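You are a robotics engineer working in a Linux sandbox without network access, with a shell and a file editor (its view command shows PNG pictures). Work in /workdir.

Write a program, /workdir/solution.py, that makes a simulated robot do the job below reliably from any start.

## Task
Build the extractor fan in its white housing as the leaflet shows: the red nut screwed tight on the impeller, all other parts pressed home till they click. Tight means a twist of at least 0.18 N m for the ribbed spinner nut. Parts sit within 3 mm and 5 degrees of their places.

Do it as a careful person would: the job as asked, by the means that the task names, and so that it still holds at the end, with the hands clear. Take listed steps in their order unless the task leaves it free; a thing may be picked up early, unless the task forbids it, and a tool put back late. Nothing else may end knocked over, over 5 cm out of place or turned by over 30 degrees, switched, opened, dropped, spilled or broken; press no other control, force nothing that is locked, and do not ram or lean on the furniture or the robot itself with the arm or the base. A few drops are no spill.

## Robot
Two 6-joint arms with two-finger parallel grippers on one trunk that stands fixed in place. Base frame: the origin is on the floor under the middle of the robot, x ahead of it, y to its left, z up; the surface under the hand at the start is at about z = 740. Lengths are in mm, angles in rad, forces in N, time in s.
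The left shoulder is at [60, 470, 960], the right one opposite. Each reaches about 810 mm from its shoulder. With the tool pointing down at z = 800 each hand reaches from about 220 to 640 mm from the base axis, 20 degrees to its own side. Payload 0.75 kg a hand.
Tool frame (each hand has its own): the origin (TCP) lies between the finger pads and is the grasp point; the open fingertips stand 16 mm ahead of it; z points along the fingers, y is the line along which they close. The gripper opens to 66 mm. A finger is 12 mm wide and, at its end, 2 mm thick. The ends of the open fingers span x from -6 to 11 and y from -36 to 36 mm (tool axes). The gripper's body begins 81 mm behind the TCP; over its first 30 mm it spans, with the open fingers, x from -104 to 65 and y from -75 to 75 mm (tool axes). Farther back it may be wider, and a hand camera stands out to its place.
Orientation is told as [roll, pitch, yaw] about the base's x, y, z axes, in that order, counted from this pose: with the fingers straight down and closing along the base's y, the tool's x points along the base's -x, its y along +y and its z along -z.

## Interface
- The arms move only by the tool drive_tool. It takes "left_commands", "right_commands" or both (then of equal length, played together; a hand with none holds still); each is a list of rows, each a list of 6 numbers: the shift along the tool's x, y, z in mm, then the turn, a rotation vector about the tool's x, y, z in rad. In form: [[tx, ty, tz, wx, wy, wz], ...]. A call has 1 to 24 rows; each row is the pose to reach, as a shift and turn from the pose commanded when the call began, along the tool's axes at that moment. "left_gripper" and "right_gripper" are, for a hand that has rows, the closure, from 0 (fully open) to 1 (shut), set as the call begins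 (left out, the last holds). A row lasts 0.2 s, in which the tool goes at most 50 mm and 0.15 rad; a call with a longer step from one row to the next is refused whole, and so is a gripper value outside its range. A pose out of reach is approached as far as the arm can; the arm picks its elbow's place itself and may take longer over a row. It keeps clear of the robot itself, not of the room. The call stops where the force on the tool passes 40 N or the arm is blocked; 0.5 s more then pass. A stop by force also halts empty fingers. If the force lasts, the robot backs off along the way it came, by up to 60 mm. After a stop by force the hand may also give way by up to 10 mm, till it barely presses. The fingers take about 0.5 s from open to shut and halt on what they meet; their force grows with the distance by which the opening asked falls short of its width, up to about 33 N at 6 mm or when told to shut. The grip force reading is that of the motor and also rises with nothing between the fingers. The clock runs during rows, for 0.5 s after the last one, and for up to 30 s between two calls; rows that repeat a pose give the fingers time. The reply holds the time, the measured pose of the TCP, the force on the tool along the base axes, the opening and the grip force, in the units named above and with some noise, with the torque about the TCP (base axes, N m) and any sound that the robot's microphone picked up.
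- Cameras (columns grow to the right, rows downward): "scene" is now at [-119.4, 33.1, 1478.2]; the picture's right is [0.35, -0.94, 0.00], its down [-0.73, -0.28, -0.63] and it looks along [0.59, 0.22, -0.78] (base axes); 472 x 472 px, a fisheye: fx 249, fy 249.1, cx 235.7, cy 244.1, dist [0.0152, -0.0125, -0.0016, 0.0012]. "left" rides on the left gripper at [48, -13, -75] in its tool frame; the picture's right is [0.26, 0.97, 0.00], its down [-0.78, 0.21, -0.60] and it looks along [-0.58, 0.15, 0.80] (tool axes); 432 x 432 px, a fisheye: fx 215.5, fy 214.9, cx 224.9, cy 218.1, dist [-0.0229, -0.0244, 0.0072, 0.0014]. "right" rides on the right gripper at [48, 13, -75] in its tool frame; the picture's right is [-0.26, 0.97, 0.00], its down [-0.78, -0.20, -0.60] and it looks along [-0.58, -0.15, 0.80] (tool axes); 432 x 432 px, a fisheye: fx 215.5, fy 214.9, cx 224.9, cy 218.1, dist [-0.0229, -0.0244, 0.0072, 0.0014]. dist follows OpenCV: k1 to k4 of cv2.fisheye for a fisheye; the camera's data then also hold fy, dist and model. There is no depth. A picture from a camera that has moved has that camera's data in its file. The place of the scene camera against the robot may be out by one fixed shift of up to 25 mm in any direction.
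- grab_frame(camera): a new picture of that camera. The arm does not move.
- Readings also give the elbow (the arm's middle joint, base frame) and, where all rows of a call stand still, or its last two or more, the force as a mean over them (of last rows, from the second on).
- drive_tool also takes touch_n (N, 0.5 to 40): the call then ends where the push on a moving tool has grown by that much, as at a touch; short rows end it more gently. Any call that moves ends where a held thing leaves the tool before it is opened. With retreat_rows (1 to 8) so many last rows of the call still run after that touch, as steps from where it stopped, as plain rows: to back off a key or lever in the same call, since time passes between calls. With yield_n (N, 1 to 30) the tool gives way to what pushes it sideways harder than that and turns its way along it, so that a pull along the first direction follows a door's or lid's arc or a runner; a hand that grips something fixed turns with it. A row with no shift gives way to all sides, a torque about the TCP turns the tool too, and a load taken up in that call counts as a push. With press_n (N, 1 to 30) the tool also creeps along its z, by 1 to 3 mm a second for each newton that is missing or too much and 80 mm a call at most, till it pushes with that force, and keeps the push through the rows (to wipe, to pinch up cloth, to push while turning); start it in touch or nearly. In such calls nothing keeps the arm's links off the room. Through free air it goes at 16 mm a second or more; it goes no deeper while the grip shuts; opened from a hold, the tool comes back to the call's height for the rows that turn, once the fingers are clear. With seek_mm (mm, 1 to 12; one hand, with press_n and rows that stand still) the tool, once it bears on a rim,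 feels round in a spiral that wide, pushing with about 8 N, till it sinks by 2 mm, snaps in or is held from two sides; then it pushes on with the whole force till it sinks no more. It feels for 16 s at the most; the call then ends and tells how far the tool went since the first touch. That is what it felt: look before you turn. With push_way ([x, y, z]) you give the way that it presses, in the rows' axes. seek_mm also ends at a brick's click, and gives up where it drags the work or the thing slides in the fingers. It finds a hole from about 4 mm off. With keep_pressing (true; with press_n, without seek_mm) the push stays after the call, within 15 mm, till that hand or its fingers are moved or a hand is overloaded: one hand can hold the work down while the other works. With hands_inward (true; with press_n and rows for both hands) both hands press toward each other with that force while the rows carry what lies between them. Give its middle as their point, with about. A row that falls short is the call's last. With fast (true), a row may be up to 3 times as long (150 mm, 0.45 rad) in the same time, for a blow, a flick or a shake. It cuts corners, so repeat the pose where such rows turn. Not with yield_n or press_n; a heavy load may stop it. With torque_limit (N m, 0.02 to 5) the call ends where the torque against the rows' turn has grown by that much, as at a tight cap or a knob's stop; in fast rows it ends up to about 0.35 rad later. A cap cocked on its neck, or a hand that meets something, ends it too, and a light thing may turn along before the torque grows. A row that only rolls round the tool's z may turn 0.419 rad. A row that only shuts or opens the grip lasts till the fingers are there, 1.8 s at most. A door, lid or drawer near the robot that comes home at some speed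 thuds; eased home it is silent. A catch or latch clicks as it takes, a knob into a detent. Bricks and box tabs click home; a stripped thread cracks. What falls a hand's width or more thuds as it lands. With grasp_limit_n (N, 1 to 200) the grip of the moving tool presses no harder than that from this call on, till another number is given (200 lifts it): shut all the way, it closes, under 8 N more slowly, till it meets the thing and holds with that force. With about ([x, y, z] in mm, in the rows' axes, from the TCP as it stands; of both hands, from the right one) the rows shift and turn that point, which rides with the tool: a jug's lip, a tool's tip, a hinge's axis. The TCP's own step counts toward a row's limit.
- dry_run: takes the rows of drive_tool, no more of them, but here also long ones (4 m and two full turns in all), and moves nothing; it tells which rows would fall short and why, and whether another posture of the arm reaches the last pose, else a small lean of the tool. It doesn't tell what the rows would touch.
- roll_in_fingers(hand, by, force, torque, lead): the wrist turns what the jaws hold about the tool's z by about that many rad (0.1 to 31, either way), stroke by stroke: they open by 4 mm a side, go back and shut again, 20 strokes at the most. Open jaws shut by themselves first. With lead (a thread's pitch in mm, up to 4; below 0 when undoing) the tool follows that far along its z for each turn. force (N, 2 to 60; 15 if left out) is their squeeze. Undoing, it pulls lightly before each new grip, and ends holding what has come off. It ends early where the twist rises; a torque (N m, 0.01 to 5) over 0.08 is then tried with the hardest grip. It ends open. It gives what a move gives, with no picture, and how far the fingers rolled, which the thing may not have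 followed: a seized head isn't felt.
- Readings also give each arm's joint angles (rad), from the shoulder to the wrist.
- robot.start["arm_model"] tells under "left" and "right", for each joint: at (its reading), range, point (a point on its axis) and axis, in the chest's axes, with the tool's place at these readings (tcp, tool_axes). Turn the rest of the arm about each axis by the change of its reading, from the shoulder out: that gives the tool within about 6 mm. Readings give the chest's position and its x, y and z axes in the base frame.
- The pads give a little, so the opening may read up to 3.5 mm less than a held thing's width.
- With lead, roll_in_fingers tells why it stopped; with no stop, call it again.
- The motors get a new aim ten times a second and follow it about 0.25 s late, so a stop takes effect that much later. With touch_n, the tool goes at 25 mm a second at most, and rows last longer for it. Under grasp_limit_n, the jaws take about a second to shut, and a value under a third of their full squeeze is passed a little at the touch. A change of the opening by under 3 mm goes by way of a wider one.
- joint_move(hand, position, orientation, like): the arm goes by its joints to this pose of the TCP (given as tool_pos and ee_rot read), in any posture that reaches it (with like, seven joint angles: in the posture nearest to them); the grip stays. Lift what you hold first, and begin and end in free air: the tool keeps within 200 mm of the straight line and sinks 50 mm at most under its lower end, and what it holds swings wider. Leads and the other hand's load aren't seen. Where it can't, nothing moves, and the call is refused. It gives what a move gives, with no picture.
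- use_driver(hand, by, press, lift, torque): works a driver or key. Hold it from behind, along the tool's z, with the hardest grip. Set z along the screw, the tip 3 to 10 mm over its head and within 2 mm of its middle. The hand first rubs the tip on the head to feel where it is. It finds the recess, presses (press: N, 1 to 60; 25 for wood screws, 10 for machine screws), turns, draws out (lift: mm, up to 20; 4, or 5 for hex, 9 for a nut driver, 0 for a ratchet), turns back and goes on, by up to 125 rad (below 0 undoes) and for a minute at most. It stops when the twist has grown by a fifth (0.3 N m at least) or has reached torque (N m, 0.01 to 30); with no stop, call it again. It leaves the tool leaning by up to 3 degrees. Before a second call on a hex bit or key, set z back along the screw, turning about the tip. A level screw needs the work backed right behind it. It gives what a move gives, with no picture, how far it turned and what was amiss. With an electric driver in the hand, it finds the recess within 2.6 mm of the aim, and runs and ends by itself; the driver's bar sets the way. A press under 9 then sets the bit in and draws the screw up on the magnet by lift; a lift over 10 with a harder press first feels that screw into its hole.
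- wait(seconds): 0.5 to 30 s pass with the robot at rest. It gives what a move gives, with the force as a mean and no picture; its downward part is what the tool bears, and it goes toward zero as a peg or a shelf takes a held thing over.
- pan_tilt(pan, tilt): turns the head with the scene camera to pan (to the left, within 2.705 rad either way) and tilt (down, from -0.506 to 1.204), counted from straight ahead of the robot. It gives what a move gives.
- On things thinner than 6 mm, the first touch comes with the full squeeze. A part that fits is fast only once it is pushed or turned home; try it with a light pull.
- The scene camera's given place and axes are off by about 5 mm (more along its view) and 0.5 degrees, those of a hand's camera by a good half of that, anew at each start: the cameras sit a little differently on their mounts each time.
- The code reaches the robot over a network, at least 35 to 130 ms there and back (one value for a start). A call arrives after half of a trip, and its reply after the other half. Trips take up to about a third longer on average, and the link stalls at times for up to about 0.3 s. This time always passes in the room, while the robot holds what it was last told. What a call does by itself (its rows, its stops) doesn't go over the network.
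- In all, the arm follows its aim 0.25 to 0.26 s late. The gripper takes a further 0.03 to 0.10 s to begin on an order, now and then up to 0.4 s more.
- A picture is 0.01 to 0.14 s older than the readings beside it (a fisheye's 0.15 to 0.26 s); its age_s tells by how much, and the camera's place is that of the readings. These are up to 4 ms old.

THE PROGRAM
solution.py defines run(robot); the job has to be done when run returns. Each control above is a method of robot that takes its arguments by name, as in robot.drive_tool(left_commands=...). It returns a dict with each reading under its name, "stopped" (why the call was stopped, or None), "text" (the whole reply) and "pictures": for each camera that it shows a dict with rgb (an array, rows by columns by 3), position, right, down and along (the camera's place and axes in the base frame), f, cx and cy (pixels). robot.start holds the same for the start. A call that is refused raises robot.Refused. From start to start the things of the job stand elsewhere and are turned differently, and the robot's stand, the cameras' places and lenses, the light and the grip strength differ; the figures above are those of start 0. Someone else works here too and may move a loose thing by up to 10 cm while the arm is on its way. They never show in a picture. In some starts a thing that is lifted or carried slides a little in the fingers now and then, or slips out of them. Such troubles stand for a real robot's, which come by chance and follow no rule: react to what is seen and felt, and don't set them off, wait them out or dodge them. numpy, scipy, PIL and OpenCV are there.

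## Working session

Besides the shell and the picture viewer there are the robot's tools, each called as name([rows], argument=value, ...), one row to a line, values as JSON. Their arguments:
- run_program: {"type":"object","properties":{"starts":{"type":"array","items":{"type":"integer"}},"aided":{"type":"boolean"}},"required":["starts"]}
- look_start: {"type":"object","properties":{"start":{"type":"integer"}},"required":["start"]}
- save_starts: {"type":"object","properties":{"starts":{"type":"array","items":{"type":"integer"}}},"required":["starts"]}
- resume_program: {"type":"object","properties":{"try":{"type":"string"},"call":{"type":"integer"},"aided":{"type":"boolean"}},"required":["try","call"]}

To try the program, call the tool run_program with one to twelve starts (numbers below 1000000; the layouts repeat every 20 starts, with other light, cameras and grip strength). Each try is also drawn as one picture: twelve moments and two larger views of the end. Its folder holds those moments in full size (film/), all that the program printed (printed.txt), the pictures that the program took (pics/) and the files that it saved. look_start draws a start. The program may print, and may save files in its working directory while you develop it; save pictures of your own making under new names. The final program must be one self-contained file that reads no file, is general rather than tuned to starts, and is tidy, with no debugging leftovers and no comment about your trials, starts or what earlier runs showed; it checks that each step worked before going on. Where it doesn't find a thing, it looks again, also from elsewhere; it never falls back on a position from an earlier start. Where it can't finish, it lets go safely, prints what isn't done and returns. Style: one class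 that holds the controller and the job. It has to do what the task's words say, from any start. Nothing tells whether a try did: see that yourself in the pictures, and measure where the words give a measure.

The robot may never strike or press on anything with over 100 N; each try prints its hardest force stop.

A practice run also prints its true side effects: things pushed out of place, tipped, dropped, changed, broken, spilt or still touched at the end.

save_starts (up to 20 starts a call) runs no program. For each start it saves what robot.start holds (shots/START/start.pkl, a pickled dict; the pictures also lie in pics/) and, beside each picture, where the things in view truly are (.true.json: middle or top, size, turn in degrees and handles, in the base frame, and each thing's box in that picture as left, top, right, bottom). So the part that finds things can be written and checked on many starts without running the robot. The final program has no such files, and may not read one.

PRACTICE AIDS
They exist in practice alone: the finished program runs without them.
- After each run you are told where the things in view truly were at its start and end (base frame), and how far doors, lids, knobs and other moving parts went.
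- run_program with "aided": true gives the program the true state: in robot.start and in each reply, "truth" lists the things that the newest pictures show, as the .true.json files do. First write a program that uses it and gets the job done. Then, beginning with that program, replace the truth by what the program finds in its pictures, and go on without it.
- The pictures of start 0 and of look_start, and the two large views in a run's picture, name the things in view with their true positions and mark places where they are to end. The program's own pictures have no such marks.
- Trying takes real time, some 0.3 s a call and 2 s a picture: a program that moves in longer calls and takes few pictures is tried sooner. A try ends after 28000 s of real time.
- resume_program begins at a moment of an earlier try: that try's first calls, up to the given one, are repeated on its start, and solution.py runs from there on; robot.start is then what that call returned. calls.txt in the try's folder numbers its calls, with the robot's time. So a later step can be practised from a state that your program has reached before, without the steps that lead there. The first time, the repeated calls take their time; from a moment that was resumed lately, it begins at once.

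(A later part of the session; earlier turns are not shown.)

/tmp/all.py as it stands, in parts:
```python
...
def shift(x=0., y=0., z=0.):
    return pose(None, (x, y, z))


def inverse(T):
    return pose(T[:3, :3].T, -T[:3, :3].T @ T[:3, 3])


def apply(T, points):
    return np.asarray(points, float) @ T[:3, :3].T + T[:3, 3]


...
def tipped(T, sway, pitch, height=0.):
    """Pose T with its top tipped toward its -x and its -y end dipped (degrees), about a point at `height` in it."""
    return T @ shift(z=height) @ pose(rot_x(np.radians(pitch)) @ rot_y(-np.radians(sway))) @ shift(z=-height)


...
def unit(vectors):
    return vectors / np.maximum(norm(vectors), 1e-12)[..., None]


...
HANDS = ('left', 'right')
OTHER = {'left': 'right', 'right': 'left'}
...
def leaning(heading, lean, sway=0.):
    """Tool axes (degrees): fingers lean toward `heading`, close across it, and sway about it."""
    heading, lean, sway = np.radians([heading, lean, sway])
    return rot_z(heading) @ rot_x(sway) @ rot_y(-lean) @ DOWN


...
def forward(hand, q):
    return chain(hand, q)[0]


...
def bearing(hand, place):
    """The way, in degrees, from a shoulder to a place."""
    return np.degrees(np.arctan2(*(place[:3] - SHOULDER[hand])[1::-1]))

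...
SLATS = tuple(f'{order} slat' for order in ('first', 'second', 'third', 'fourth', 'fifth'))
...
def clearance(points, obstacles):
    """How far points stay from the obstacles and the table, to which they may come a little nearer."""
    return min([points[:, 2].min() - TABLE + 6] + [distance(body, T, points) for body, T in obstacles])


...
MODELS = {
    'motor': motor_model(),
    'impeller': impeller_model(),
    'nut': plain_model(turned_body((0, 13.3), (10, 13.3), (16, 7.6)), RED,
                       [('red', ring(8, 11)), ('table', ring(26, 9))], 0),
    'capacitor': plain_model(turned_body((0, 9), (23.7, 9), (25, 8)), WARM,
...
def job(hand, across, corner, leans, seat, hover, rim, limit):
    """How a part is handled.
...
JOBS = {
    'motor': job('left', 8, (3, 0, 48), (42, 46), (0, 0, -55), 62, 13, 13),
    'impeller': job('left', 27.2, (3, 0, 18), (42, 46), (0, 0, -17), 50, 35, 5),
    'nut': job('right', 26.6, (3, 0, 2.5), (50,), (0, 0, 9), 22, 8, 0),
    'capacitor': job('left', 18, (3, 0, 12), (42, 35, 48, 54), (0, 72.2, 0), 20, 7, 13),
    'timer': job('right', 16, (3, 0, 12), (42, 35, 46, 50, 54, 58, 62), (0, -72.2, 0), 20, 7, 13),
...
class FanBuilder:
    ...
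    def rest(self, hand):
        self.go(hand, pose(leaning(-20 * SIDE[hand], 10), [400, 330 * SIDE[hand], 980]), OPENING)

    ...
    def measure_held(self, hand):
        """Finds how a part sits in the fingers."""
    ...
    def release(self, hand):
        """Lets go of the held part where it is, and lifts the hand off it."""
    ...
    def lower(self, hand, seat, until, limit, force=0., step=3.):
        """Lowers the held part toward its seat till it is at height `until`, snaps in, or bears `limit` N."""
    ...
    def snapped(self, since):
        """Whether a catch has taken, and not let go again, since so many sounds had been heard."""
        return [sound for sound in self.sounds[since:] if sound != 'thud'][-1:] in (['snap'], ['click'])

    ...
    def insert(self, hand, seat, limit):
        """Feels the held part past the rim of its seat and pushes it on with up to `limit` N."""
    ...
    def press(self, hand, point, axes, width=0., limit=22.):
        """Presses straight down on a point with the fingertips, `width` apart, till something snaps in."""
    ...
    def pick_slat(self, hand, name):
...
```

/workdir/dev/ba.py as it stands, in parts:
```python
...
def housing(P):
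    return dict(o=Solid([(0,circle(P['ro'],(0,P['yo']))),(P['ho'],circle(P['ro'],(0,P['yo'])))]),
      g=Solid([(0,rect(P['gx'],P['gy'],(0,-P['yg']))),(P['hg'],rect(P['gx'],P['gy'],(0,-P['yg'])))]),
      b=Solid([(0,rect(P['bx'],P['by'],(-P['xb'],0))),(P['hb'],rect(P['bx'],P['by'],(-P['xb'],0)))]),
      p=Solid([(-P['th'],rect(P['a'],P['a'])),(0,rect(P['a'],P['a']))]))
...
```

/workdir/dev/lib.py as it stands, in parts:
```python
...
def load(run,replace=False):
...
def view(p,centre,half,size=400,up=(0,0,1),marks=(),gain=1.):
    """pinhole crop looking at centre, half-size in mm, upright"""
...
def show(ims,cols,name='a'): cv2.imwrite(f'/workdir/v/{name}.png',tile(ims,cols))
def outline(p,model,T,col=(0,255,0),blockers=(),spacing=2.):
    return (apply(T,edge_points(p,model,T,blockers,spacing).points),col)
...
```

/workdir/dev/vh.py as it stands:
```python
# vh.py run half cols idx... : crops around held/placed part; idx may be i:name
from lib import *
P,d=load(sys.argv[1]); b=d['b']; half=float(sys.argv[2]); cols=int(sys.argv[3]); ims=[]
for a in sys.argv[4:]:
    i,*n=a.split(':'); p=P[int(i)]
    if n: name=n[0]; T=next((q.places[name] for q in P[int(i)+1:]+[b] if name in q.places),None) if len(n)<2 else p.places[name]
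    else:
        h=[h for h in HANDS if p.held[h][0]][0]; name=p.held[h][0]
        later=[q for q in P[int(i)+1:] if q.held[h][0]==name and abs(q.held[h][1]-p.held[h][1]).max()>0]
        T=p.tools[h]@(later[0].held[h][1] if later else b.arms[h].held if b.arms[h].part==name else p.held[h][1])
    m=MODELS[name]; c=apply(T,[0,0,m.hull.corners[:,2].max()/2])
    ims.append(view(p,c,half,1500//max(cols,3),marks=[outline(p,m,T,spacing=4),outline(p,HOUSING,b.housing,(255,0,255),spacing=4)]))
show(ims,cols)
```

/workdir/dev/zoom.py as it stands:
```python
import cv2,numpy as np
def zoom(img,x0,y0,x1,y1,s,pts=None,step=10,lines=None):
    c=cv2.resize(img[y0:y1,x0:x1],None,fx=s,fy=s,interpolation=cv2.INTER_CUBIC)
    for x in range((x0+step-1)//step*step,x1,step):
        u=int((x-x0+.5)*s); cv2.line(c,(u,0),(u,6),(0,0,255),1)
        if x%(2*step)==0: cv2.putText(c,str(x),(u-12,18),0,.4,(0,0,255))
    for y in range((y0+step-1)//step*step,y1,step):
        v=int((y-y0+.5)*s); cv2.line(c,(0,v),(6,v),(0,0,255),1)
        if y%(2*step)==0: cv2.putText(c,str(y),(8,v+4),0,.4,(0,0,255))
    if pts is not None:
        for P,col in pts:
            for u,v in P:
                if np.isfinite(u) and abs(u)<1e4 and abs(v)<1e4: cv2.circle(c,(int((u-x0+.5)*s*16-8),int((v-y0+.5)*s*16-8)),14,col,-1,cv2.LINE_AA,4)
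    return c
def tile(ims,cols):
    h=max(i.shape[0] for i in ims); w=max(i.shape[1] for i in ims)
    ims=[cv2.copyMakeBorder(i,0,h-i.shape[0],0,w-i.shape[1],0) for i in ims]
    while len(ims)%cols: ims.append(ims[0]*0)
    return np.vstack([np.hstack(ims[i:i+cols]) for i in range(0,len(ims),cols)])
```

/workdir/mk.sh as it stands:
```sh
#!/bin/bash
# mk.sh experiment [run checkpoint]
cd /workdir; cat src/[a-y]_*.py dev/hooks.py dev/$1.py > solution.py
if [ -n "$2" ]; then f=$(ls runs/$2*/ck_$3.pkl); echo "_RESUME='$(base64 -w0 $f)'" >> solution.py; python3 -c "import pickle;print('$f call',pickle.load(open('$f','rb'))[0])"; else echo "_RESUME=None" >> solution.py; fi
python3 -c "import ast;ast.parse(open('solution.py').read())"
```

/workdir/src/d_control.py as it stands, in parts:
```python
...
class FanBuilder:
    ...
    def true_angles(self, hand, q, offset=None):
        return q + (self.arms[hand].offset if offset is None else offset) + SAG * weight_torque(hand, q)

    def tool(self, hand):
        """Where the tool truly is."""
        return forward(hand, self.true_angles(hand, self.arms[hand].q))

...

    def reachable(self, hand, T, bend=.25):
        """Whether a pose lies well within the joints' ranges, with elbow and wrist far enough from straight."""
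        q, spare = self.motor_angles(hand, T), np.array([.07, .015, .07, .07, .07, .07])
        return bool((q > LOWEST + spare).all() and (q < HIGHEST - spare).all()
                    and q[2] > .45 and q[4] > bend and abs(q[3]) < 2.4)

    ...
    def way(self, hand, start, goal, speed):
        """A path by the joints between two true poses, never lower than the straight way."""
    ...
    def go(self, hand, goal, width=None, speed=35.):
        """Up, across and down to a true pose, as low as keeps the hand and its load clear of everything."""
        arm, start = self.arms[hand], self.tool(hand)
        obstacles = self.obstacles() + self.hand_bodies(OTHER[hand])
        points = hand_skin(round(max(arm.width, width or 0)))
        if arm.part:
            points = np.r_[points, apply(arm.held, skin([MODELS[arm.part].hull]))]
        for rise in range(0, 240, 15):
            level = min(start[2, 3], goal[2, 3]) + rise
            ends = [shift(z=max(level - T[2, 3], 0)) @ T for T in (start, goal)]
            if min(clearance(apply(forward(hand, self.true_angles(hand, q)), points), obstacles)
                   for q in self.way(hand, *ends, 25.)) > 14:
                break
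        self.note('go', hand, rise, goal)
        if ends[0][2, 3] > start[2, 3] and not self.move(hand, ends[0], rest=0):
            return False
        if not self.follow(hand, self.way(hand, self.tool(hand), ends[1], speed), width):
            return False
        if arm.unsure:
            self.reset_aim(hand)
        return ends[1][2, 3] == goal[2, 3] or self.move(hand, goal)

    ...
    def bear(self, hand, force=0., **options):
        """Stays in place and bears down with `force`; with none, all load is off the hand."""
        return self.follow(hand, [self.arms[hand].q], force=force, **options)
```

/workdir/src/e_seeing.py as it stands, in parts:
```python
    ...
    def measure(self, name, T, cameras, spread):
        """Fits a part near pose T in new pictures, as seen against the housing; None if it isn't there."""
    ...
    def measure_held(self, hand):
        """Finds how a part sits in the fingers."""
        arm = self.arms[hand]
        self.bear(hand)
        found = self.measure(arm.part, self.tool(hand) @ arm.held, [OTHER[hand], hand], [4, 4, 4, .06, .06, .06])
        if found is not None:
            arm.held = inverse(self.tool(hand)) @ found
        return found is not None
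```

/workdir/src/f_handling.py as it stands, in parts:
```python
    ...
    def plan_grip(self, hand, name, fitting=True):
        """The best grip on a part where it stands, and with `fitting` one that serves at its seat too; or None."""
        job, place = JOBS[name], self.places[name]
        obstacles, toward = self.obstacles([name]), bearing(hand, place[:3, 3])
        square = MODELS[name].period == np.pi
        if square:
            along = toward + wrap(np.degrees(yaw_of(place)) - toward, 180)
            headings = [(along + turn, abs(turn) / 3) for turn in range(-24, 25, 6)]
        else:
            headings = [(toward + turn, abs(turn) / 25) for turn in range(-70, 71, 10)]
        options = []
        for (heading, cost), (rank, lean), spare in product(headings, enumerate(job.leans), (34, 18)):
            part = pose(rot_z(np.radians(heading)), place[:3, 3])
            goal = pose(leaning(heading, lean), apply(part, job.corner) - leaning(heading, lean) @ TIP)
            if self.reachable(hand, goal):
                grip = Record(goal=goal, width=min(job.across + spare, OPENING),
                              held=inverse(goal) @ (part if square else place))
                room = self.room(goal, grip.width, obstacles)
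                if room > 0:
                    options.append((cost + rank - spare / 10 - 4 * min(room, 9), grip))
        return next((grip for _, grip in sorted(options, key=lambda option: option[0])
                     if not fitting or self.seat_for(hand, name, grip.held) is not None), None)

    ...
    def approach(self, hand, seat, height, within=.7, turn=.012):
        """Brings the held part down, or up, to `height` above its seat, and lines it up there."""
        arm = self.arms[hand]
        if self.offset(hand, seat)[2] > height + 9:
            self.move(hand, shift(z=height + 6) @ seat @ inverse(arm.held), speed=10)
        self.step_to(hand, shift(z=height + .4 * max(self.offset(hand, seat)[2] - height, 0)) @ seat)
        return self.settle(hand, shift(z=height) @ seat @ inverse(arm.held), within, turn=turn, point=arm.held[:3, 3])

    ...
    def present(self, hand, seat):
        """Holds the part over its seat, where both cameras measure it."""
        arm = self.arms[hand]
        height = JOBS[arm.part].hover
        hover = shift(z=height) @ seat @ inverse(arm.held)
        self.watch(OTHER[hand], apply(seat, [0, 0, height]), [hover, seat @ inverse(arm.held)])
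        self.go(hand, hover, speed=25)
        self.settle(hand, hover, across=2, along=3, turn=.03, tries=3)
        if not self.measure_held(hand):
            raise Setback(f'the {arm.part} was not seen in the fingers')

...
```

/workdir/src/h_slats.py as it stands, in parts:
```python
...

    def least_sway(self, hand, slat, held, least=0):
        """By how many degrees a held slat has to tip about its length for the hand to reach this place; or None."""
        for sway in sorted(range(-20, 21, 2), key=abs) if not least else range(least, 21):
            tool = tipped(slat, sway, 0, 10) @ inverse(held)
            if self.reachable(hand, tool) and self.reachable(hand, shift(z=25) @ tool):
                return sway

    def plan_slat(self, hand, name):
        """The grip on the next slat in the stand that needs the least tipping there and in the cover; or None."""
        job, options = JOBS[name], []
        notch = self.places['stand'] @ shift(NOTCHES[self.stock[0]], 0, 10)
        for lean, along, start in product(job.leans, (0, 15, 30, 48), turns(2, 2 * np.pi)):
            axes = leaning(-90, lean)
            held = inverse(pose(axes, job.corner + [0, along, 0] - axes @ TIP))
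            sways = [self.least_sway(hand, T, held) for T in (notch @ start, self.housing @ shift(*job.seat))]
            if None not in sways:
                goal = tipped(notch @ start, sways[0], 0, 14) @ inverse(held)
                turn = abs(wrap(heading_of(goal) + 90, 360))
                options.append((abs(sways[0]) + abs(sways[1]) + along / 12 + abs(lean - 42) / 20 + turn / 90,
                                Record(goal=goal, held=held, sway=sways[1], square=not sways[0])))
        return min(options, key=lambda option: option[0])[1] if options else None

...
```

View /workdir/runs/030_start0/film.png

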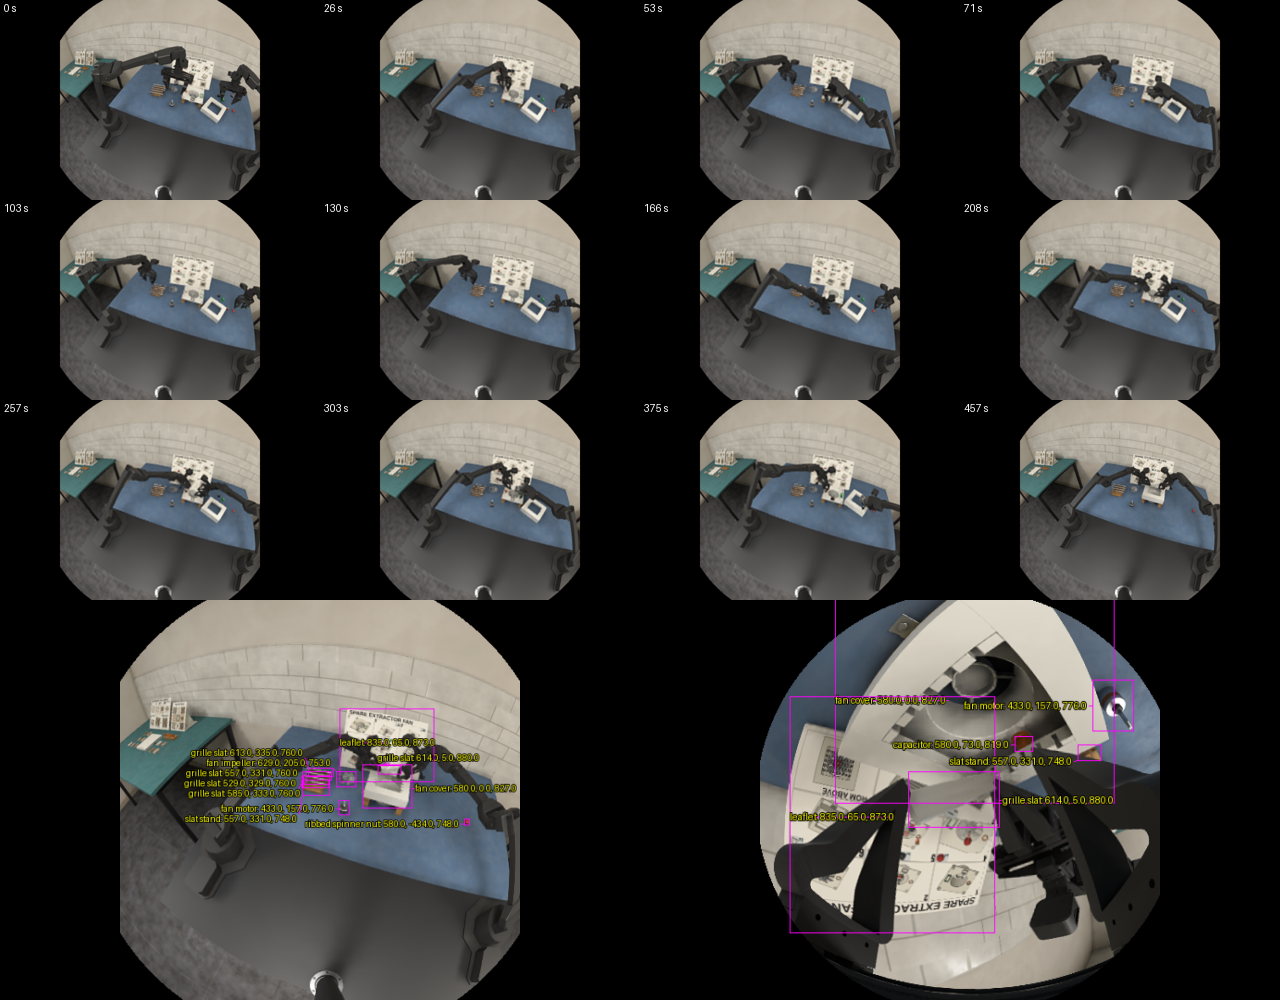

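```bash
cd /workdir && python3 - <<'E'
import json,glob,pickle
for f in glob.glob('shots/0/pics/*.true.json'):
    d=json.load(open(f)); print(f,[k for k in d],[ (t['name'],t['centre']) for t in d['things']][:20])
import sys; sys.path.insert(0,'dev')
from lib import *
for run in ('029_start0','030_start0'):
    P,d=load(run)
    for i,(k,kw,r) in enumerate(d['replies']):
        for t in r.get('truth') or []:
            if t['name'] in('leaflet',): print(run,i,t); break
        else: continue
        break
E
```

```text
shots/0/pics/000_scene.true.json ['time_s', 'things'] [('fan impeller', [629.0, 205.0, 753.0]), ('fan motor', [433.0, 157.0, 776.0]), ('ribbed spinner nut', [580.0, -434.0, 748.0]), ('capacitor', [575.0, -363.0, 752.0]), ('timer module', [680.0, -317.0, 752.0]), ('switch module', [716.0, -268.0, 752.0]), ('fan cover', [512.0, -214.0, 761.0]), ('grille slat', [502.0, 326.0, 760.0]), ('grille slat', [530.0, 329.0, 760.0]), ('grille slat', [558.0, 331.0, 760.0]), ('grille slat', [586.0, 333.0, 760.0]), ('grille slat', [614.0, 336.0, 760.0])]
shots/0/pics/000_right.true.json ['time_s', 'things'] [('fan impeller', [629.0, 205.0, 753.0]), ('fan motor', [433.0, 157.0, 776.0]), ('ribbed spinner nut', [580.0, -434.0, 748.0]), ('capacitor', [575.0, -363.0, 752.0]), ('timer module', [680.0, -317.0, 752.0]), ('switch module', [716.0, -268.0, 752.0]), ('fan cover', [512.0, -214.0, 761.0]), ('grille slat', [502.0, 326.0, 760.0]), ('grille slat', [530.0, 329.0, 760.0]), ('grille slat', [558.0, 331.0, 760.0]), ('grille slat', [586.0, 333.0, 760.0]), ('grille slat', [614.0, 336.0, 760.0])]
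shots/0/pics/000_left.true.json ['time_s', 'things'] [('fan impeller', [629.0, 205.0, 753.0]), ('fan motor', [433.0, 157.0, 776.0]), ('ribbed spinner nut', [580.0, -434.0, 748.0]), ('capacitor', [575.0, -363.0, 752.0]), ('timer module', [680.0, -317.0, 752.0]), ('switch module', [716.0, -268.0, 752.0]), ('fan cover', [512.0, -214.0, 761.0]), ('grille slat', [502.0, 326.0, 760.0]), ('grille slat', [530.0, 329.0, 760.0]), ('grille slat', [558.0, 331.0, 760.0]), ('grille slat', [586.0, 333.0, 760.0]), ('grille slat', [614.0, 336.0, 760.0])]
029_start0 4 {'name': 'leaflet', 'centre': [835.0, 65.0, 873.0], 'size': [420.0, 193.0, 265.0], 'yaw': -82.0, 'tilt': 0, 'foot_top_z': [740.0, 1005.0]}
030_start0 0 {'name': 'leaflet', 'centre': [835.0, 65.0, 873.0], 'size': [420.0, 193.0, 265.0], 'yaw': -82.0, 'tilt': 0, 'foot_top_z': [740.0, 1005.0]}
```

```bash
cd /workdir && python3 - <<'E'
p='src/d_control.py'; s=open(p).read()
old=s[s.index("        for rise in range(0, 240, 15):"):s.index("        if ends[0][2, 3] > start[2, 3]")]
new='''        options = []
        for level in max(start[2, 3], goal[2, 3]) + np.r_[-abs((goal - start)[2, 3]):160:15]:
            ends = [shift(z=max(level - T[2, 3], 0)) @ T for T in (start, goal)]
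            options.append((min(clearance(apply(forward(hand, self.true_angles(hand, q)), points), obstacles)
                                for q in self.way(hand, *ends, 25.)), ends))
            if options[-1][0] > 14:
                break
        room, ends = max(options, key=lambda option: option[0] - .02 * option[1][0][2, 3])
        self.note('go', hand, room, ends[1][2, 3] - goal[2, 3], goal)
'''
s=s.replace(old,new)
open(p,'w').write(s)
p='src/f_handling.py'; s=open(p).read()
s=s.replace("[hover, seat @ inverse(arm.held)])","[shift(z=z) @ hover for z in (-height, 0, 20, 40)])")
open(p,'w').write(s)
E
cat > dev/e11.py <<'E'
def experiment(b):
    b.stock=(0,1,2,3,4)
    b.rest('right')
    name=SLATS[0]; hand='left'
    sway=b.pick_slat(hand,name)
    seat=b.housing@shift(*JOBS[name].seat)
    b.present(hand,tipped(seat,sway,0,10))
    b.note('checkpoint','slatover')
    b.approach(hand,tipped(seat,sway,0,10),17)
    b.measure_held(hand)
E
./mk.sh e11 029_start0 cover
```

```text
runs/029_start0/ck_cover.pkl call 332
```

resume_program(try="029_start0", call=332, aided=true)

```text
start 0: the program ran to its end; ended at 448 s after 36 calls; force stops 1, the hardest at 40 N; side effects: wf slat is still touched; picture: runs/031_start0/film.png
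truly, at the start (base frame, mm): fan impeller middle [629.0, 205.0, 753.0], turned -88.0 degrees; fan motor middle [433.0, 157.0, 776.0], turned -91.0 degrees; ribbed spinner nut middle [580.0, -434.0, 748.0], turned -77.0 degrees; capacitor middle [575.0, -363.0, 752.0], turned -86.0 degrees; timer module middle [680.0, -317.0, 752.0], turned -70.0 degrees; switch module middle [716.0, -268.0, 752.0], turned -90.0 degrees; fan cover middle [512.0, -214.0, 761.0], turned -115.0 degrees; grille slat middle [502.0, 326.0, 760.0], turned -85.0 degrees; grille slat middle [530.0, 329.0, 760.0], turned -85.0 degrees; grille slat middle [558.0, 331.0, 760.0], turned -85.0 degrees; grille slat middle [586.0, 333.0, 760.0], turned -85.0 degrees; grille slat middle [614.0, 336.0, 760.0], turned -85.0 degrees
truly, at the end (base frame, mm): fan impeller middle [629.0, 205.0, 753.0], turned -88.0 degrees; fan motor middle [433.0, 157.0, 776.0], turned -91.0 degrees; ribbed spinner nut middle [580.0, -434.0, 748.0], turned -77.0 degrees; capacitor middle [580.0, 73.0, 819.0], turned -50.0 degrees; timer module middle [580.0, -72.0, 819.0], turned -90.0 degrees; switch module middle [508.0, 0.0, 818.0], turned -90.0 degrees; fan cover middle [580.0, 0.0, 827.0], turned -90.0 degrees; grille slat middle [617.0, 1.0, 958.0], turned -89.0 degrees; grille slat middle [529.0, 329.0, 760.0], turned -86.0 degrees; grille slat middle [556.0, 331.0, 760.0], turned -86.0 degrees; grille slat middle [584.0, 333.0, 760.0], turned -86.0 degrees; grille slat middle [612.0, 335.0, 760.0], turned -86.0 degrees; leaflet middle [835.0, 65.0, 873.0], turned -82.0 degrees; slat stand middle [556.0, 331.0, 748.0], turned -86.0 degrees
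```

```bash
cd /workdir && cat runs/031_start0/log.txt | cut -c1-200; cd dev; python3 vh.py 031 80 2 2 3 4 5
```

```text
403.2 c332 go right 30.06 0.00 T[ 400.  -330.   980.   -29.5  167.5    2.6]
406.2 c333 go left 49.47 0.00 T[491.9 380.3 838.1  87.6  95.2 -48.5]
411.7 c336 picture 0 left
411.7 c336 near stand 0.74 302 T[553.1 331.4 741.5   0.   -0.    4.3]
414.4 c339 picture 1 left
414.4 c339 near stand 0.61 396 T[553.  331.4 741.7   0.   -0.    4.1]
418.8 c343 settled left 3 [ 0.66  0.43 -0.8   0.24 -0.09  0.21]
421.2 c345 gripped first slat 3.60 T[492.6 382.6 779.4  88.3  94.5 -49.3]
423.8 c347 watch right 170 30 37
423.8 c347 go right 45.14 0.00 T[549.6 -21.3 912.8 -37.2 138.9  12.5]
428.0 c349 go left 17.98 14.34 T[611.6  54.5 886.1  92.8  89.4 -47.3]
434.9 c352 settled left 0 [ 0.77  0.8   0.48 -0.01 -0.23  0.5 ]
   truth slat 529 329 760 y-86 t0; slat 556 331 760 y-86 t0; slat 584 333 760 y-86 t0; slat 612 335 760 y-86 t0; slat 616 -1 868 y-91 t4; slat stand 556 331 748 y-86 t0
437.2 c355 picture 2 right
   truth switch 508 0 818 y-90 t0
438.4 c357 picture 3 left
438.4 c357 align right 0.78 163 [-0.52 -1.17 -0.15  0.04  0.09 -0.03]
438.4 c357 align left 0.78 182 [ 0.52 -0.35  1.82  0.08  0.11 -0.03]
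438.4 c357 measure first slat 0.66 84 [ 0.72 -0.64 -3.03  0.96 -9.54 -0.43] T[ 38.1  -1.2  51.4   1.1 -13.2  -0.8]
439.6 c358 checkpoint slatover
   c363 !! stopped in row 2 (left hand): the force on the tool passed its limit at 40 N (the readings are from after the stop); the commanded pose is now the measured one
444.9 c363 settled left 3 [ -2.34   2.27 -79.59   3.01   6.49  -1.07]
   truth slat 617 1 958 y-89 t5
447.0 c366 picture 4 right
448.2 c368 picture 5 left
448.2 c368 align right 0.79 208 [-0.34 -1.35 -0.11 -0.01  0.16 -0.09]
448.2 c368 align left 0.93 95 [ 2.58 -2.03  3.35 -0.17 -0.07 -0.02]
448.2 c368 measure first slat 0.78 98 [-2.92  4.13  0.99 -0.23  2.99 -0.02] T[ 38.2   0.9 144.1  -4.1  -8.9   0.9]
```

View /workdir/v/a.png

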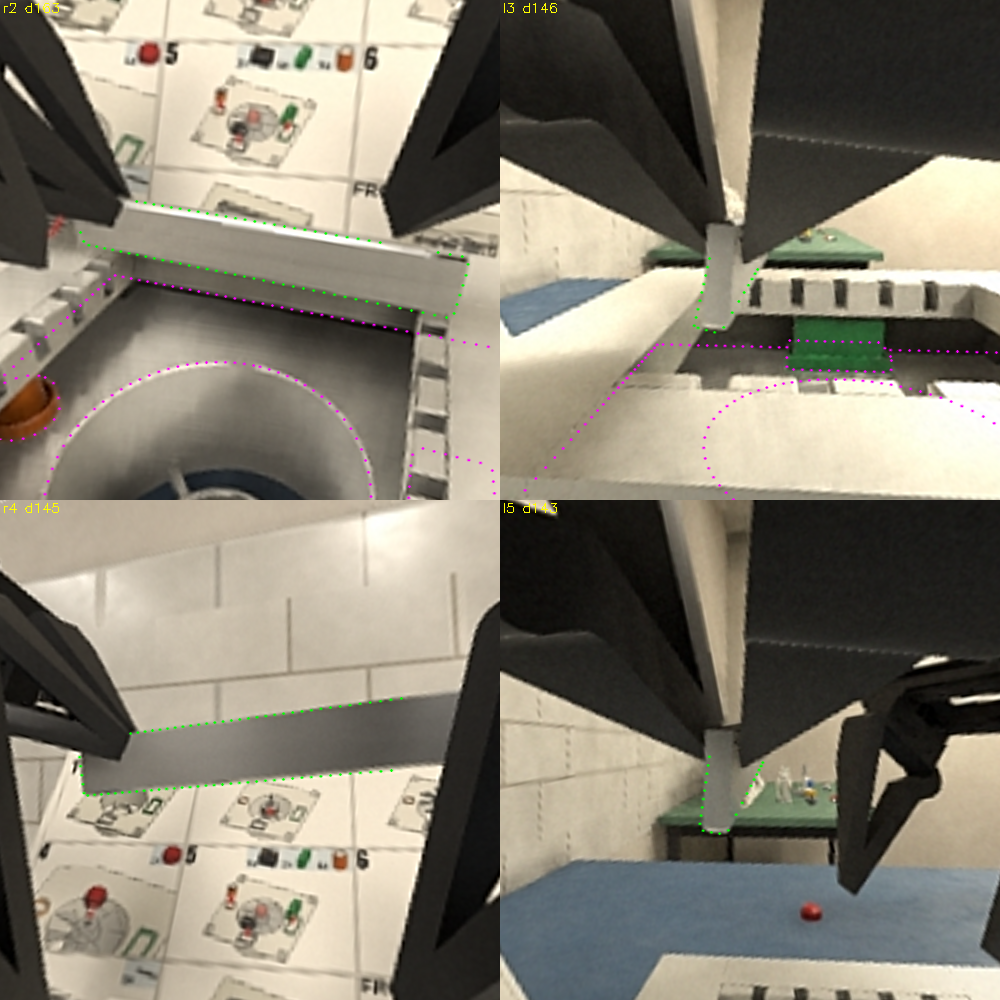

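```bash
cd /workdir && cat > dev/rd.py <<'E'
# rd.py run hand first last(relative to end if negative)
from lib import *
P,d=load(sys.argv[1]); h=sys.argv[2]; R=d['replies']
import re
log=open(glob.glob(f'/workdir/runs/{sys.argv[1]}*')[0]+'/log.txt').read(); 
base=int(sys.argv[5]) if len(sys.argv)>5 else 0
for i,(k,kw,r) in enumerate(R):
    n=i+1+base
    if k!='grab_frame' and int(sys.argv[3])<=n<=int(sys.argv[4]): print(n,k[:5],len(kw.get(h+'_commands',[])),r['time'],r[h+'_tool_pos'],np.degrees(r[h+'_ee_rot']).round(0),r[h+'_force'],r[h+'_grip_width'],np.round(r[h+'_joint angles'],2)[[1,3,5]],(r['stopped'] or '')[:20])
E
cd dev; python3 rd.py 031 left 350 364 332
```

```text
350 drive 5 429.9 [487.8, 383.3, 889.3] [ -7. -55. -79.] [-1.5, -0.3, -5.7] 3.6 [0.5  1.77 1.28] 
351 drive 17 433.9 [612.5, 50.9, 890.2] [  3. -56. -89.] [-19.6, 9.6, 0.9] 3.6 [1.14 0.53 1.09] 
352 drive 2 434.9 [613.8, 50.8, 877.0] [  3. -56. -89.] [-5.5, 2.4, 2.5] 3.6 [1.18 0.5  1.09] 
353 drive 2 436.1 [613.5, 51.0, 879.0] [  2. -56. -89.] [-6.5, 3.3, -1.3] 3.6 [1.18 0.49 1.1 ] 
354 wait 0 437.2 [613.7, 50.9, 879.0] [  3. -56. -89.] [2.3, -1.2, -0.1] 3.6 [1.18 0.49 1.09] 
356 wait 0 438.4 [613.7, 50.9, 879.0] [  3. -56. -89.] [3.3, -0.4, 0.3] 3.6 [1.18 0.49 1.09] 
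358 wait 0 439.6 [613.7, 50.8, 879.1] [  3. -56. -89.] [2.8, -0.4, -0.2] 3.6 [1.18 0.49 1.09] 
359 drive 3 440.8 [610.6, 54.1, 964.4] [ -6. -59. -81.] [-24.5, 9.6, 11.4] 3.6 [1.16 0.28 1.25] 
360 drive 2 441.9 [618.0, 52.3, 962.7] [ -1. -61. -84.] [-14.2, 5.8, 12.1] 3.6 [1.16 0.3  1.2 ] 
361 drive 2 442.9 [617.5, 52.3, 944.9] [ -4. -60. -82.] [-32.8, 14.5, 8.6] 3.6 [1.16 0.35 1.18] 
362 drive 2 443.9 [617.7, 50.8, 949.6] [ -3. -61. -83.] [-19.4, 9.0, 11.4] 3.6 [1.16 0.33 1.19] 
363 drive 2 444.9 [618.2, 50.7, 961.1] [ -1. -61. -84.] [6.3, -2.8, 1.4] 3.6 [1.16 0.31 1.19] stopped in row 2 (le
364 drive 2 445.9 [617.9, 50.0, 967.4] [ -0. -61. -85.] [11.5, -4.3, -1.3] 3.6 [1.15 0.3  1.2 ] 
```

```bash
cd /workdir && python3 - <<'E'
p='src/d_control.py'; s=open(p).read()
s=s.replace("def reachable(self, hand, T, bend=.25):","def reachable(self, hand, T, bend=.25, elbow=.45):").replace("q[2] > .45 and","q[2] > elbow and")
open(p,'w').write(s)
p='src/e_seeing.py'; s=open(p).read()
s=s.replace('''        found = self.measure(arm.part, self.tool(hand) @ arm.held, [OTHER[hand], hand], [4, 4, 4, .06, .06, .06])
''','''        spread = [1, 4, 3, .06, .003, .006] if arm.part in SLATS else [4, 4, 4, .06, .06, .06]
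        found = self.measure(arm.part, self.tool(hand) @ arm.held, [OTHER[hand], hand], spread)
''')
open(p,'w').write(s)
p='src/h_slats.py'; s=open(p).read()
s=s.replace("def least_sway(self, hand, slat, held, least=0):","def least_sway(self, hand, slat, held, elbow):")
s=s.replace(" if not least else range(least, 21):",":")
s=s.replace("if self.reachable(hand, tool) and self.reachable(hand, shift(z=25) @ tool):","if all(self.reachable(hand, shift(z=z) @ tool, elbow=elbow) for z in (0, 25)):")
s=s.replace("""            sways = [self.least_sway(hand, T, held) for T in (notch @ start, self.housing @ shift(*job.seat))]
""","""            sways = [self.least_sway(hand, notch @ start, held, .45),
                     self.least_sway(hand, self.housing @ shift(*job.seat), held, .55)]
""")
s+='''
    def press_slat(self, hand, name):
        top = apply(self.places[name], [0, 0, 20])
        axes = leaning(bearing(hand, top), 55)
        return self.press(hand, top + 4 * unit(axes[:, 2] * [1, 1, 0]) - [0, 0, 1], axes)

    def fit_slat(self, name):
        hand, heard = JOBS[name].hand, len(self.sounds)
        sway = self.pick_slat(hand, name)
        seat = self.housing @ shift(*JOBS[name].seat)
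        entry = tipped(seat, sway, 0)
        self.present(hand, entry)
        self.note('checkpoint', name[:3] + 'over')
        self.approach(hand, entry, 16, .4, .005)
        self.measure_held(hand)
        self.approach(hand, entry, 15.5, .4, .005)
        self.lower(hand, entry, 6, 2.5, step=2.)
        self.bear(hand)
        self.measure_held(hand)
        self.release(hand)
        self.places[name] = seat
        self.measure(name, seat, HANDS, [.5, 1, 5, .06, .003, .003])
        self.note('checkpoint', name[:3] + 'in')
        self.press_slat(hand, name)
        self.measure(name, seat, HANDS, [.5, 1, 5, .06, .003, .003])
        self.note('RESULT', name, self.snapped(heard))
'''
open(p,'w').write(s)
E
cat > dev/e11.py <<'E'
def experiment(b):
    b.stock=(0,1,2,3,4)
    b.rest('right')
    for name in SLATS[:2]:
        b.fit_slat(name); b.done.append(name)
E
./mk.sh e11 029_start0 cover
```

```text
runs/029_start0/ck_cover.pkl call 332
```

resume_program(try="029_start0", call=332, aided=true)

```text
start 0: the program ran to its end; ended at 554 s after 131 calls; force stops 1, the hardest at 42 N; side effects: wf cover is still touched; picture: runs/032_start0/film.png
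truly, at the start (base frame, mm): fan impeller middle [629.0, 205.0, 753.0], turned -88.0 degrees; fan motor middle [433.0, 157.0, 776.0], turned -91.0 degrees; ribbed spinner nut middle [580.0, -434.0, 748.0], turned -77.0 degrees; capacitor middle [575.0, -363.0, 752.0], turned -86.0 degrees; timer module middle [680.0, -317.0, 752.0], turned -70.0 degrees; switch module middle [716.0, -268.0, 752.0], turned -90.0 degrees; fan cover middle [512.0, -214.0, 761.0], turned -115.0 degrees; grille slat middle [502.0, 326.0, 760.0], turned -85.0 degrees; grille slat middle [530.0, 329.0, 760.0], turned -85.0 degrees; grille slat middle [558.0, 331.0, 760.0], turned -85.0 degrees; grille slat middle [586.0, 333.0, 760.0], turned -85.0 degrees; grille slat middle [614.0, 336.0, 760.0], turned -85.0 degrees
truly, at the end (base frame, mm): fan impeller middle [629.0, 205.0, 753.0], turned -88.0 degrees; fan motor middle [433.0, 157.0, 776.0], turned -91.0 degrees; ribbed spinner nut middle [580.0, -434.0, 748.0], turned -77.0 degrees; capacitor middle [580.0, 73.0, 819.0], turned -50.0 degrees; timer module middle [580.0, -72.0, 819.0], turned -90.0 degrees; fan cover middle [580.0, 0.0, 827.0], turned -90.0 degrees; grille slat middle [618.0, 0.0, 847.0], turned -90.0 degrees; grille slat middle [527.0, 330.0, 760.0], turned -85.0 degrees; grille slat middle [555.0, 333.0, 760.0], turned -85.0 degrees; grille slat middle [583.0, 336.0, 760.0], turned -85.0 degrees; grille slat middle [610.0, 338.0, 760.0], turned -85.0 degrees; leaflet middle [835.0, 65.0, 873.0], turned -82.0 degrees; slat stand middle [555.0, 333.0, 748.0], turned -85.0 degrees
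 Setback(f'the {arm.part} was not seen in the fingers')
<run_path>.Setback: the second slat was not seen in the fingers
```

```bash
cd /workdir && cat runs/032_start0/log.txt | cut -d' ' -f2- | tr -s ' '| cut -c1-160 | grep -v -E " go |watch|near"
```

```text
c336 picture 0 left
c339 picture 1 left
c342 settled left 2 [-0.21 -0.44 0.36 -0.19 -0.53 -0.36]
c344 gripped first slat 3.60 T[493.5 383.6 778.3 87.8 95.4 -48.9]
c351 settled left 0 [ 0.43 0.25 -0.32 -0.13 0.27 -0.1 ]
 truth slat 614 335 760 y-85 t0; slat 616 -2 869 y-90 t6
c354 picture 2 right
 truth switch 508 0 818 y-90 t0
c356 picture 3 left
c356 align right 0.77 157 [-0.34 -1.17 0.1 0.06 0.11 -0.05]
c356 align left 0.76 178 [ 0.17 -0.29 1.66 0.12 0.04 -0.02]
c356 measure first slat 0.76 84 [ 0.04 -2.26 -0.44 0.14 -0.01 0.04] T[37.7 -2.5 53. 0.3 -6.4 0.1]
c357 checkpoint firover
c364 settled left 6 [ 0.26 0.03 0.33 -0.13 -0.12 -0.13]
 truth slat 617 0 864 y-90 t6
c367 picture 4 right
c369 picture 5 left
c369 align right 0.79 158 [-0.38 -1.32 -0.37 0.08 0.13 -0.03]
c369 align left 0.49 120 [-0.99 2.07 1.22 -0.17 0.09 0.19]
c369 measure first slat 0.53 60 [ 0.89 -0.05 -0.25 -0.61 -0.01 -0.09] T[40.1 -0.4 47.1 -0.6 -6.2 0. ]
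c375 settled left 5 [ 0.29 -0.35 0.87 -0.04 0.04 0.11]
c376 lower 0.00 [ 0.34 0.37 11.71 -0.06 0.35 0.02] 3.60
c377 lower 0 [ 0.86 -0.36 11.49 -0.09 -0.09 0.02] 3.60
c378 lower 2.50 [ 1.11 -0.18 11.32 -0.14 -0.42 -0.18] 3.60
 truth slat 615 1 858 y-90 t6
c382 picture 6 right
c384 picture 7 left
c384 align right 0.73 168 [ 0.03 -1.23 -0.1 0.06 0.08 -0.05]
c384 align left 0.65 160 [-1.73 1.96 0.66 -0.17 0.16 0.09]
c384 measure first slat 0.62 75 [ 0.95 -0.53 -0.15 0.48 -0.01 -0.04] T[38.9 -0.8 40.4 0. -6.5 -0.2]
 truth slat 618 0 847 y-90 t0
c389 picture 8 left
c391 picture 9 right
c391 align left 0.80 171 [ 0.03 -0.45 1.48 0.13 0.04 -0. ]
c391 align right 0.67 166 [-0.16 -1.3 -0.05 0.03 0.18 -0. ]
c391 measure first slat 0.56 102 [ 0.64 -0.98 0.3 0.1 0.02 -0.05] T[38.6 -1. 29.3 0.1 0. -0. ]
c392 checkpoint firin
c405 settled left 8 [ -4.63 0.84 -30.66 3.6 0.44 -2.48]
c406 lower 0.00 [ 2.68 -0.45 33.19 -3.77 0.64 2.37] 0.00
c407 lower 0 [ 3.02 -0.22 33.44 -3.12 0.08 2.14] 0.00
c408 lower 2.50 [ 2.1 0.23 31.6 -2.96 0.65 2.36] 0.00
c409 lower 2.50 [ 1.85 0.25 31.01 -3.02 0.68 2.25] 0.00
c410 lower 5.00 [ 1.68 0.42 29.48 -2.95 0.97 2.47] 0.00
c411 lower 5.00 [ 1.21 0.26 28.78 -2.84 0.91 2.38] 0.00
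c412 lower 7.50 [ 0.08 0.75 26.1 -3.23 2.03 2.67] 0.00
c413 lower 5.00 [ 0.8 1.07 26.24 -2.64 1.25 2.57] 0.00
c414 lower 7.50 [ 0.09 1.25 25.53 -2.58 1.48 2.58] 0.00
c415 lower 10.00 [-0.85 2.25 22.5 -2.42 2.23 2.82] 0.00
c416 lower 7.50 [-1.1 1.25 21.64 -3.05 2.31 2.96] 0.00
c417 lower 10.00 [-1.91 2.24 18. -2.63 2.41 2.94] 0.00
c418 lower 7.50 [-1.2 1.71 17.92 -2.95 2.13 3.01] 0.00
c419 lower 10.00 [-2.15 1.99 16.24 -3.18 2.82 3.14] 0.00
c420 lower 10.00 [-2.04 2.16 15.11 -2.96 2.71 3.21] 0.00
c421 lower 10.00 [-2.76 2.46 13.94 -3.3 3.2 3.36] 0.00
c422 lower 10.00 [-2.47 2.61 13.81 -3.17 3.13 3.52] 0.00
c423 lower 12.50 [-2.87 2.28 13.45 -3.49 3.48 3.5 ] 0.00
 c424 !! stopped in row 2 (left hand): the force on the tool passed its limit at 42 N (the readings are from after the stop) (hand on the other arm); the comman
c424 lower 15.62 [-3.33 2.83 12.71 -3.61 4.09 4.06] 0.00
c428 picture 10 left
c430 picture 11 right
c430 align left 0.58 78 [-0.43 0.54 0.48 0.16 -0.15 -0.07]
c430 align right 0.64 155 [-1.33 -0. 1.52 -0.13 0.22 -0.02]
c430 measure first slat 0.68 165 [ 0.98 1.2 1.55 -0.02 -0.03 0.02] T[39. 1.2 30.6 -0. -0. 0. ]
c430 RESULT first slat False
 c431 !! stopped in row 6 (left hand): the arm was blocked (hand on the other arm); the commanded pose is now the measured one
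c433 picture 12 left
c436 picture 13 left
c445 settled left 8 [-4.08 5.29 -6.92 1.77 0.64 -1.23]
c447 gripped second slat 0.00 T[526.5 357.5 787.5 85.6 93.1 -48.4]
c458 settled left 3 [ 4.29 2.34 20.07 -1.04 -0.77 0.08]
 truth slat 527 330 760 y-85 t0; slat 555 333 760 y-85 t0; slat 583 336 760 y-85 t0; slat 610 338 760 y-85 t13; slat stand 555 333 748 y-85 t0
c461 picture 14 right
c463 picture 15 left
c463 align right 0.84 201 [-1.42 -0.72 0.3 -0.13 -0.03 0.01]
c463 align left 0.49 77 [-1.13 0.91 0.79 -0.23 0.27 0.01]
c463 measure second slat 0.27 27 [ 0.01 2.34 3.47 -2.67 -0. -0. ] T[15.7 1.3 33.8 -1. 0.4 -0.2]
experiment:1457 fit_slat:1391 present:1211 Error Setback('the second slat was not seen in the fingers')
```

```bash
cd /workdir && cat > dev/t13.py <<'E'
from lib import *
P,d=load('032_start0'); b=d['b']
seen=set()
for i,(k,kw,r) in enumerate(d['replies']):
    for t in r.get('truth') or []:
        key=(t['name'],*t['centre'])
        if key not in seen and ('cover' in t['name'] or 'slat' in t['name'] and t['centre'][2]>800): print(i,t)
        seen.add(key)
print(b.housing[:3,3])
H=b.housing; ims=[]
for i,c in ((6,(38,-60,42)),(6,(38,60,42)),(7,(38,60,42)),(9,(38,-60,42)),(9,(38,60,42)),(8,(38,60,42))):
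    ims.append(view(P[i],apply(H,c),28,500,marks=[outline(P[i],MODELS['cover'],H,(255,0,255),spacing=3)]))
show(ims,3)
E
cd dev; python3 t13.py
```

```text
0 {'name': 'fan cover', 'centre': [580.0, 0.0, 827.0], 'size': [184.0, 184.0, 42.0], 'yaw': -90.0, 'tilt': 0, 'foot_top_z': [806.0, 848.0]}
16 {'name': 'grille slat', 'centre': [502.0, 327.0, 879.0], 'size': [127.0, 5.0, 20.0], 'yaw': -86.0, 'tilt': 1, 'foot_top_z': [868.0, 889.0]}
17 {'name': 'grille slat', 'centre': [616.0, -3.0, 877.0], 'size': [127.0, 5.0, 20.0], 'yaw': -90.0, 'tilt': 6, 'foot_top_z': [866.0, 887.0]}
18 {'name': 'grille slat', 'centre': [616.0, -1.0, 868.0], 'size': [127.0, 5.0, 20.0], 'yaw': -90.0, 'tilt': 6, 'foot_top_z': [857.0, 879.0]}
20 {'name': 'grille slat', 'centre': [616.0, -2.0, 869.0], 'size': [127.0, 5.0, 20.0], 'yaw': -90.0, 'tilt': 6, 'foot_top_z': [858.0, 879.0]}
25 {'name': 'grille slat', 'centre': [614.0, 0.0, 861.0], 'size': [127.0, 5.0, 20.0], 'yaw': -90.0, 'tilt': 6, 'foot_top_z': [850.0, 871.0]}
26 {'name': 'grille slat', 'centre': [616.0, 0.0, 859.0], 'size': [127.0, 5.0, 20.0], 'yaw': -90.0, 'tilt': 6, 'foot_top_z': [849.0, 870.0]}
27 {'name': 'grille slat', 'centre': [616.0, 1.0, 860.0], 'size': [127.0, 5.0, 20.0], 'yaw': -90.0, 'tilt': 6, 'foot_top_z': [849.0, 870.0]}
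28 {'name': 'grille slat', 'centre': [615.0, 1.0, 860.0], 'size': [127.0, 5.0, 20.0], 'yaw': -90.0, 'tilt': 6, 'foot_top_z': [850.0, 871.0]}
29 {'name': 'grille slat', 'centre': [616.0, 2.0, 860.0], 'size': [127.0, 5.0, 20.0], 'yaw': -90.0, 'tilt': 6, 'foot_top_z': [849.0, 870.0]}
30 {'name': 'grille slat', 'centre': [614.0, -1.0, 859.0], 'size': [127.0, 5.0, 20.0], 'yaw': -90.0, 'tilt': 6, 'foot_top_z': [848.0, 869.0]}
31 {'name': 'grille slat', 'centre': [616.0, 1.0, 861.0], 'size': [127.0, 5.0, 20.0], 'yaw': -90.0, 'tilt': 6, 'foot_top_z': [850.0, 871.0]}
32 {'name': 'grille slat', 'centre': [617.0, 1.0, 863.0], 'size': [127.0, 5.0, 20.0], 'yaw': -90.0, 'tilt': 6, 'foot_top_z': [853.0, 873.0]}
33 {'name': 'grille slat', 'centre': [617.0, 0.0, 864.0], 'size': [127.0, 5.0, 20.0], 'yaw': -90.0, 'tilt': 6, 'foot_top_z': [853.0, 874.0]}
37 {'name': 'grille slat', 'centre': [616.0, 0.0, 862.0], 'size': [127.0, 5.0, 20.0], 'yaw': -90.0, 'tilt': 6, 'foot_top_z': [851.0, 873.0]}
38 {'name': 'grille slat', 'centre': [617.0, 1.0, 864.0], 'size': [127.0, 5.0, 20.0], 'yaw': -90.0, 'tilt': 6, 'foot_top_z': [854.0, 875.0]}
39 {'name': 'grille slat', 'centre': [616.0, 1.0, 857.0], 'size': [127.0, 5.0, 20.0], 'yaw': -90.0, 'tilt': 6, 'foot_top_z': [847.0, 868.0]}
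40 {'name': 'grille slat', 'centre': [615.0, 1.0, 866.0], 'size': [127.0, 5.0, 20.0], 'yaw': -90.0, 'tilt': 6, 'foot_top_z': [856.0, 877.0]}
41 {'name': 'grille slat', 'centre': [614.0, 1.0, 864.0], 'size': [127.0, 5.0, 20.0], 'yaw': -90.0, 'tilt': 6, 'foot_top_z': [854.0, 875.0]}
42 {'name': 'grille slat', 'centre': [615.0, 1.0, 861.0], 'size': [127.0, 5.0, 20.0], 'yaw': -90.0, 'tilt': 6, 'foot_top_z': [850.0, 872.0]}
43 {'name': 'grille slat', 'centre': [614.0, 1.0, 858.0], 'size': [127.0, 5.0, 20.0], 'yaw': -90.0, 'tilt': 6, 'foot_top_z': [848.0, 869.0]}
44 {'name': 'grille slat', 'centre': [615.0, 0.0, 858.0], 'size': [127.0, 5.0, 20.0], 'yaw': -90.0, 'tilt': 6, 'foot_top_z': [848.0, 868.0]}
48 {'name': 'grille slat', 'centre': [615.0, 1.0, 858.0], 'size': [127.0, 5.0, 20.0], 'yaw': -90.0, 'tilt': 6, 'foot_top_z': [847.0, 869.0]}
53 {'name': 'grille slat', 'centre': [618.0, 0.0, 847.0], 'size': [127.0, 5.0, 20.0], 'yaw': -90.0, 'tilt': 0, 'foot_top_z': [837.0, 857.0]}
[574.83  -1.39 806.45]
```

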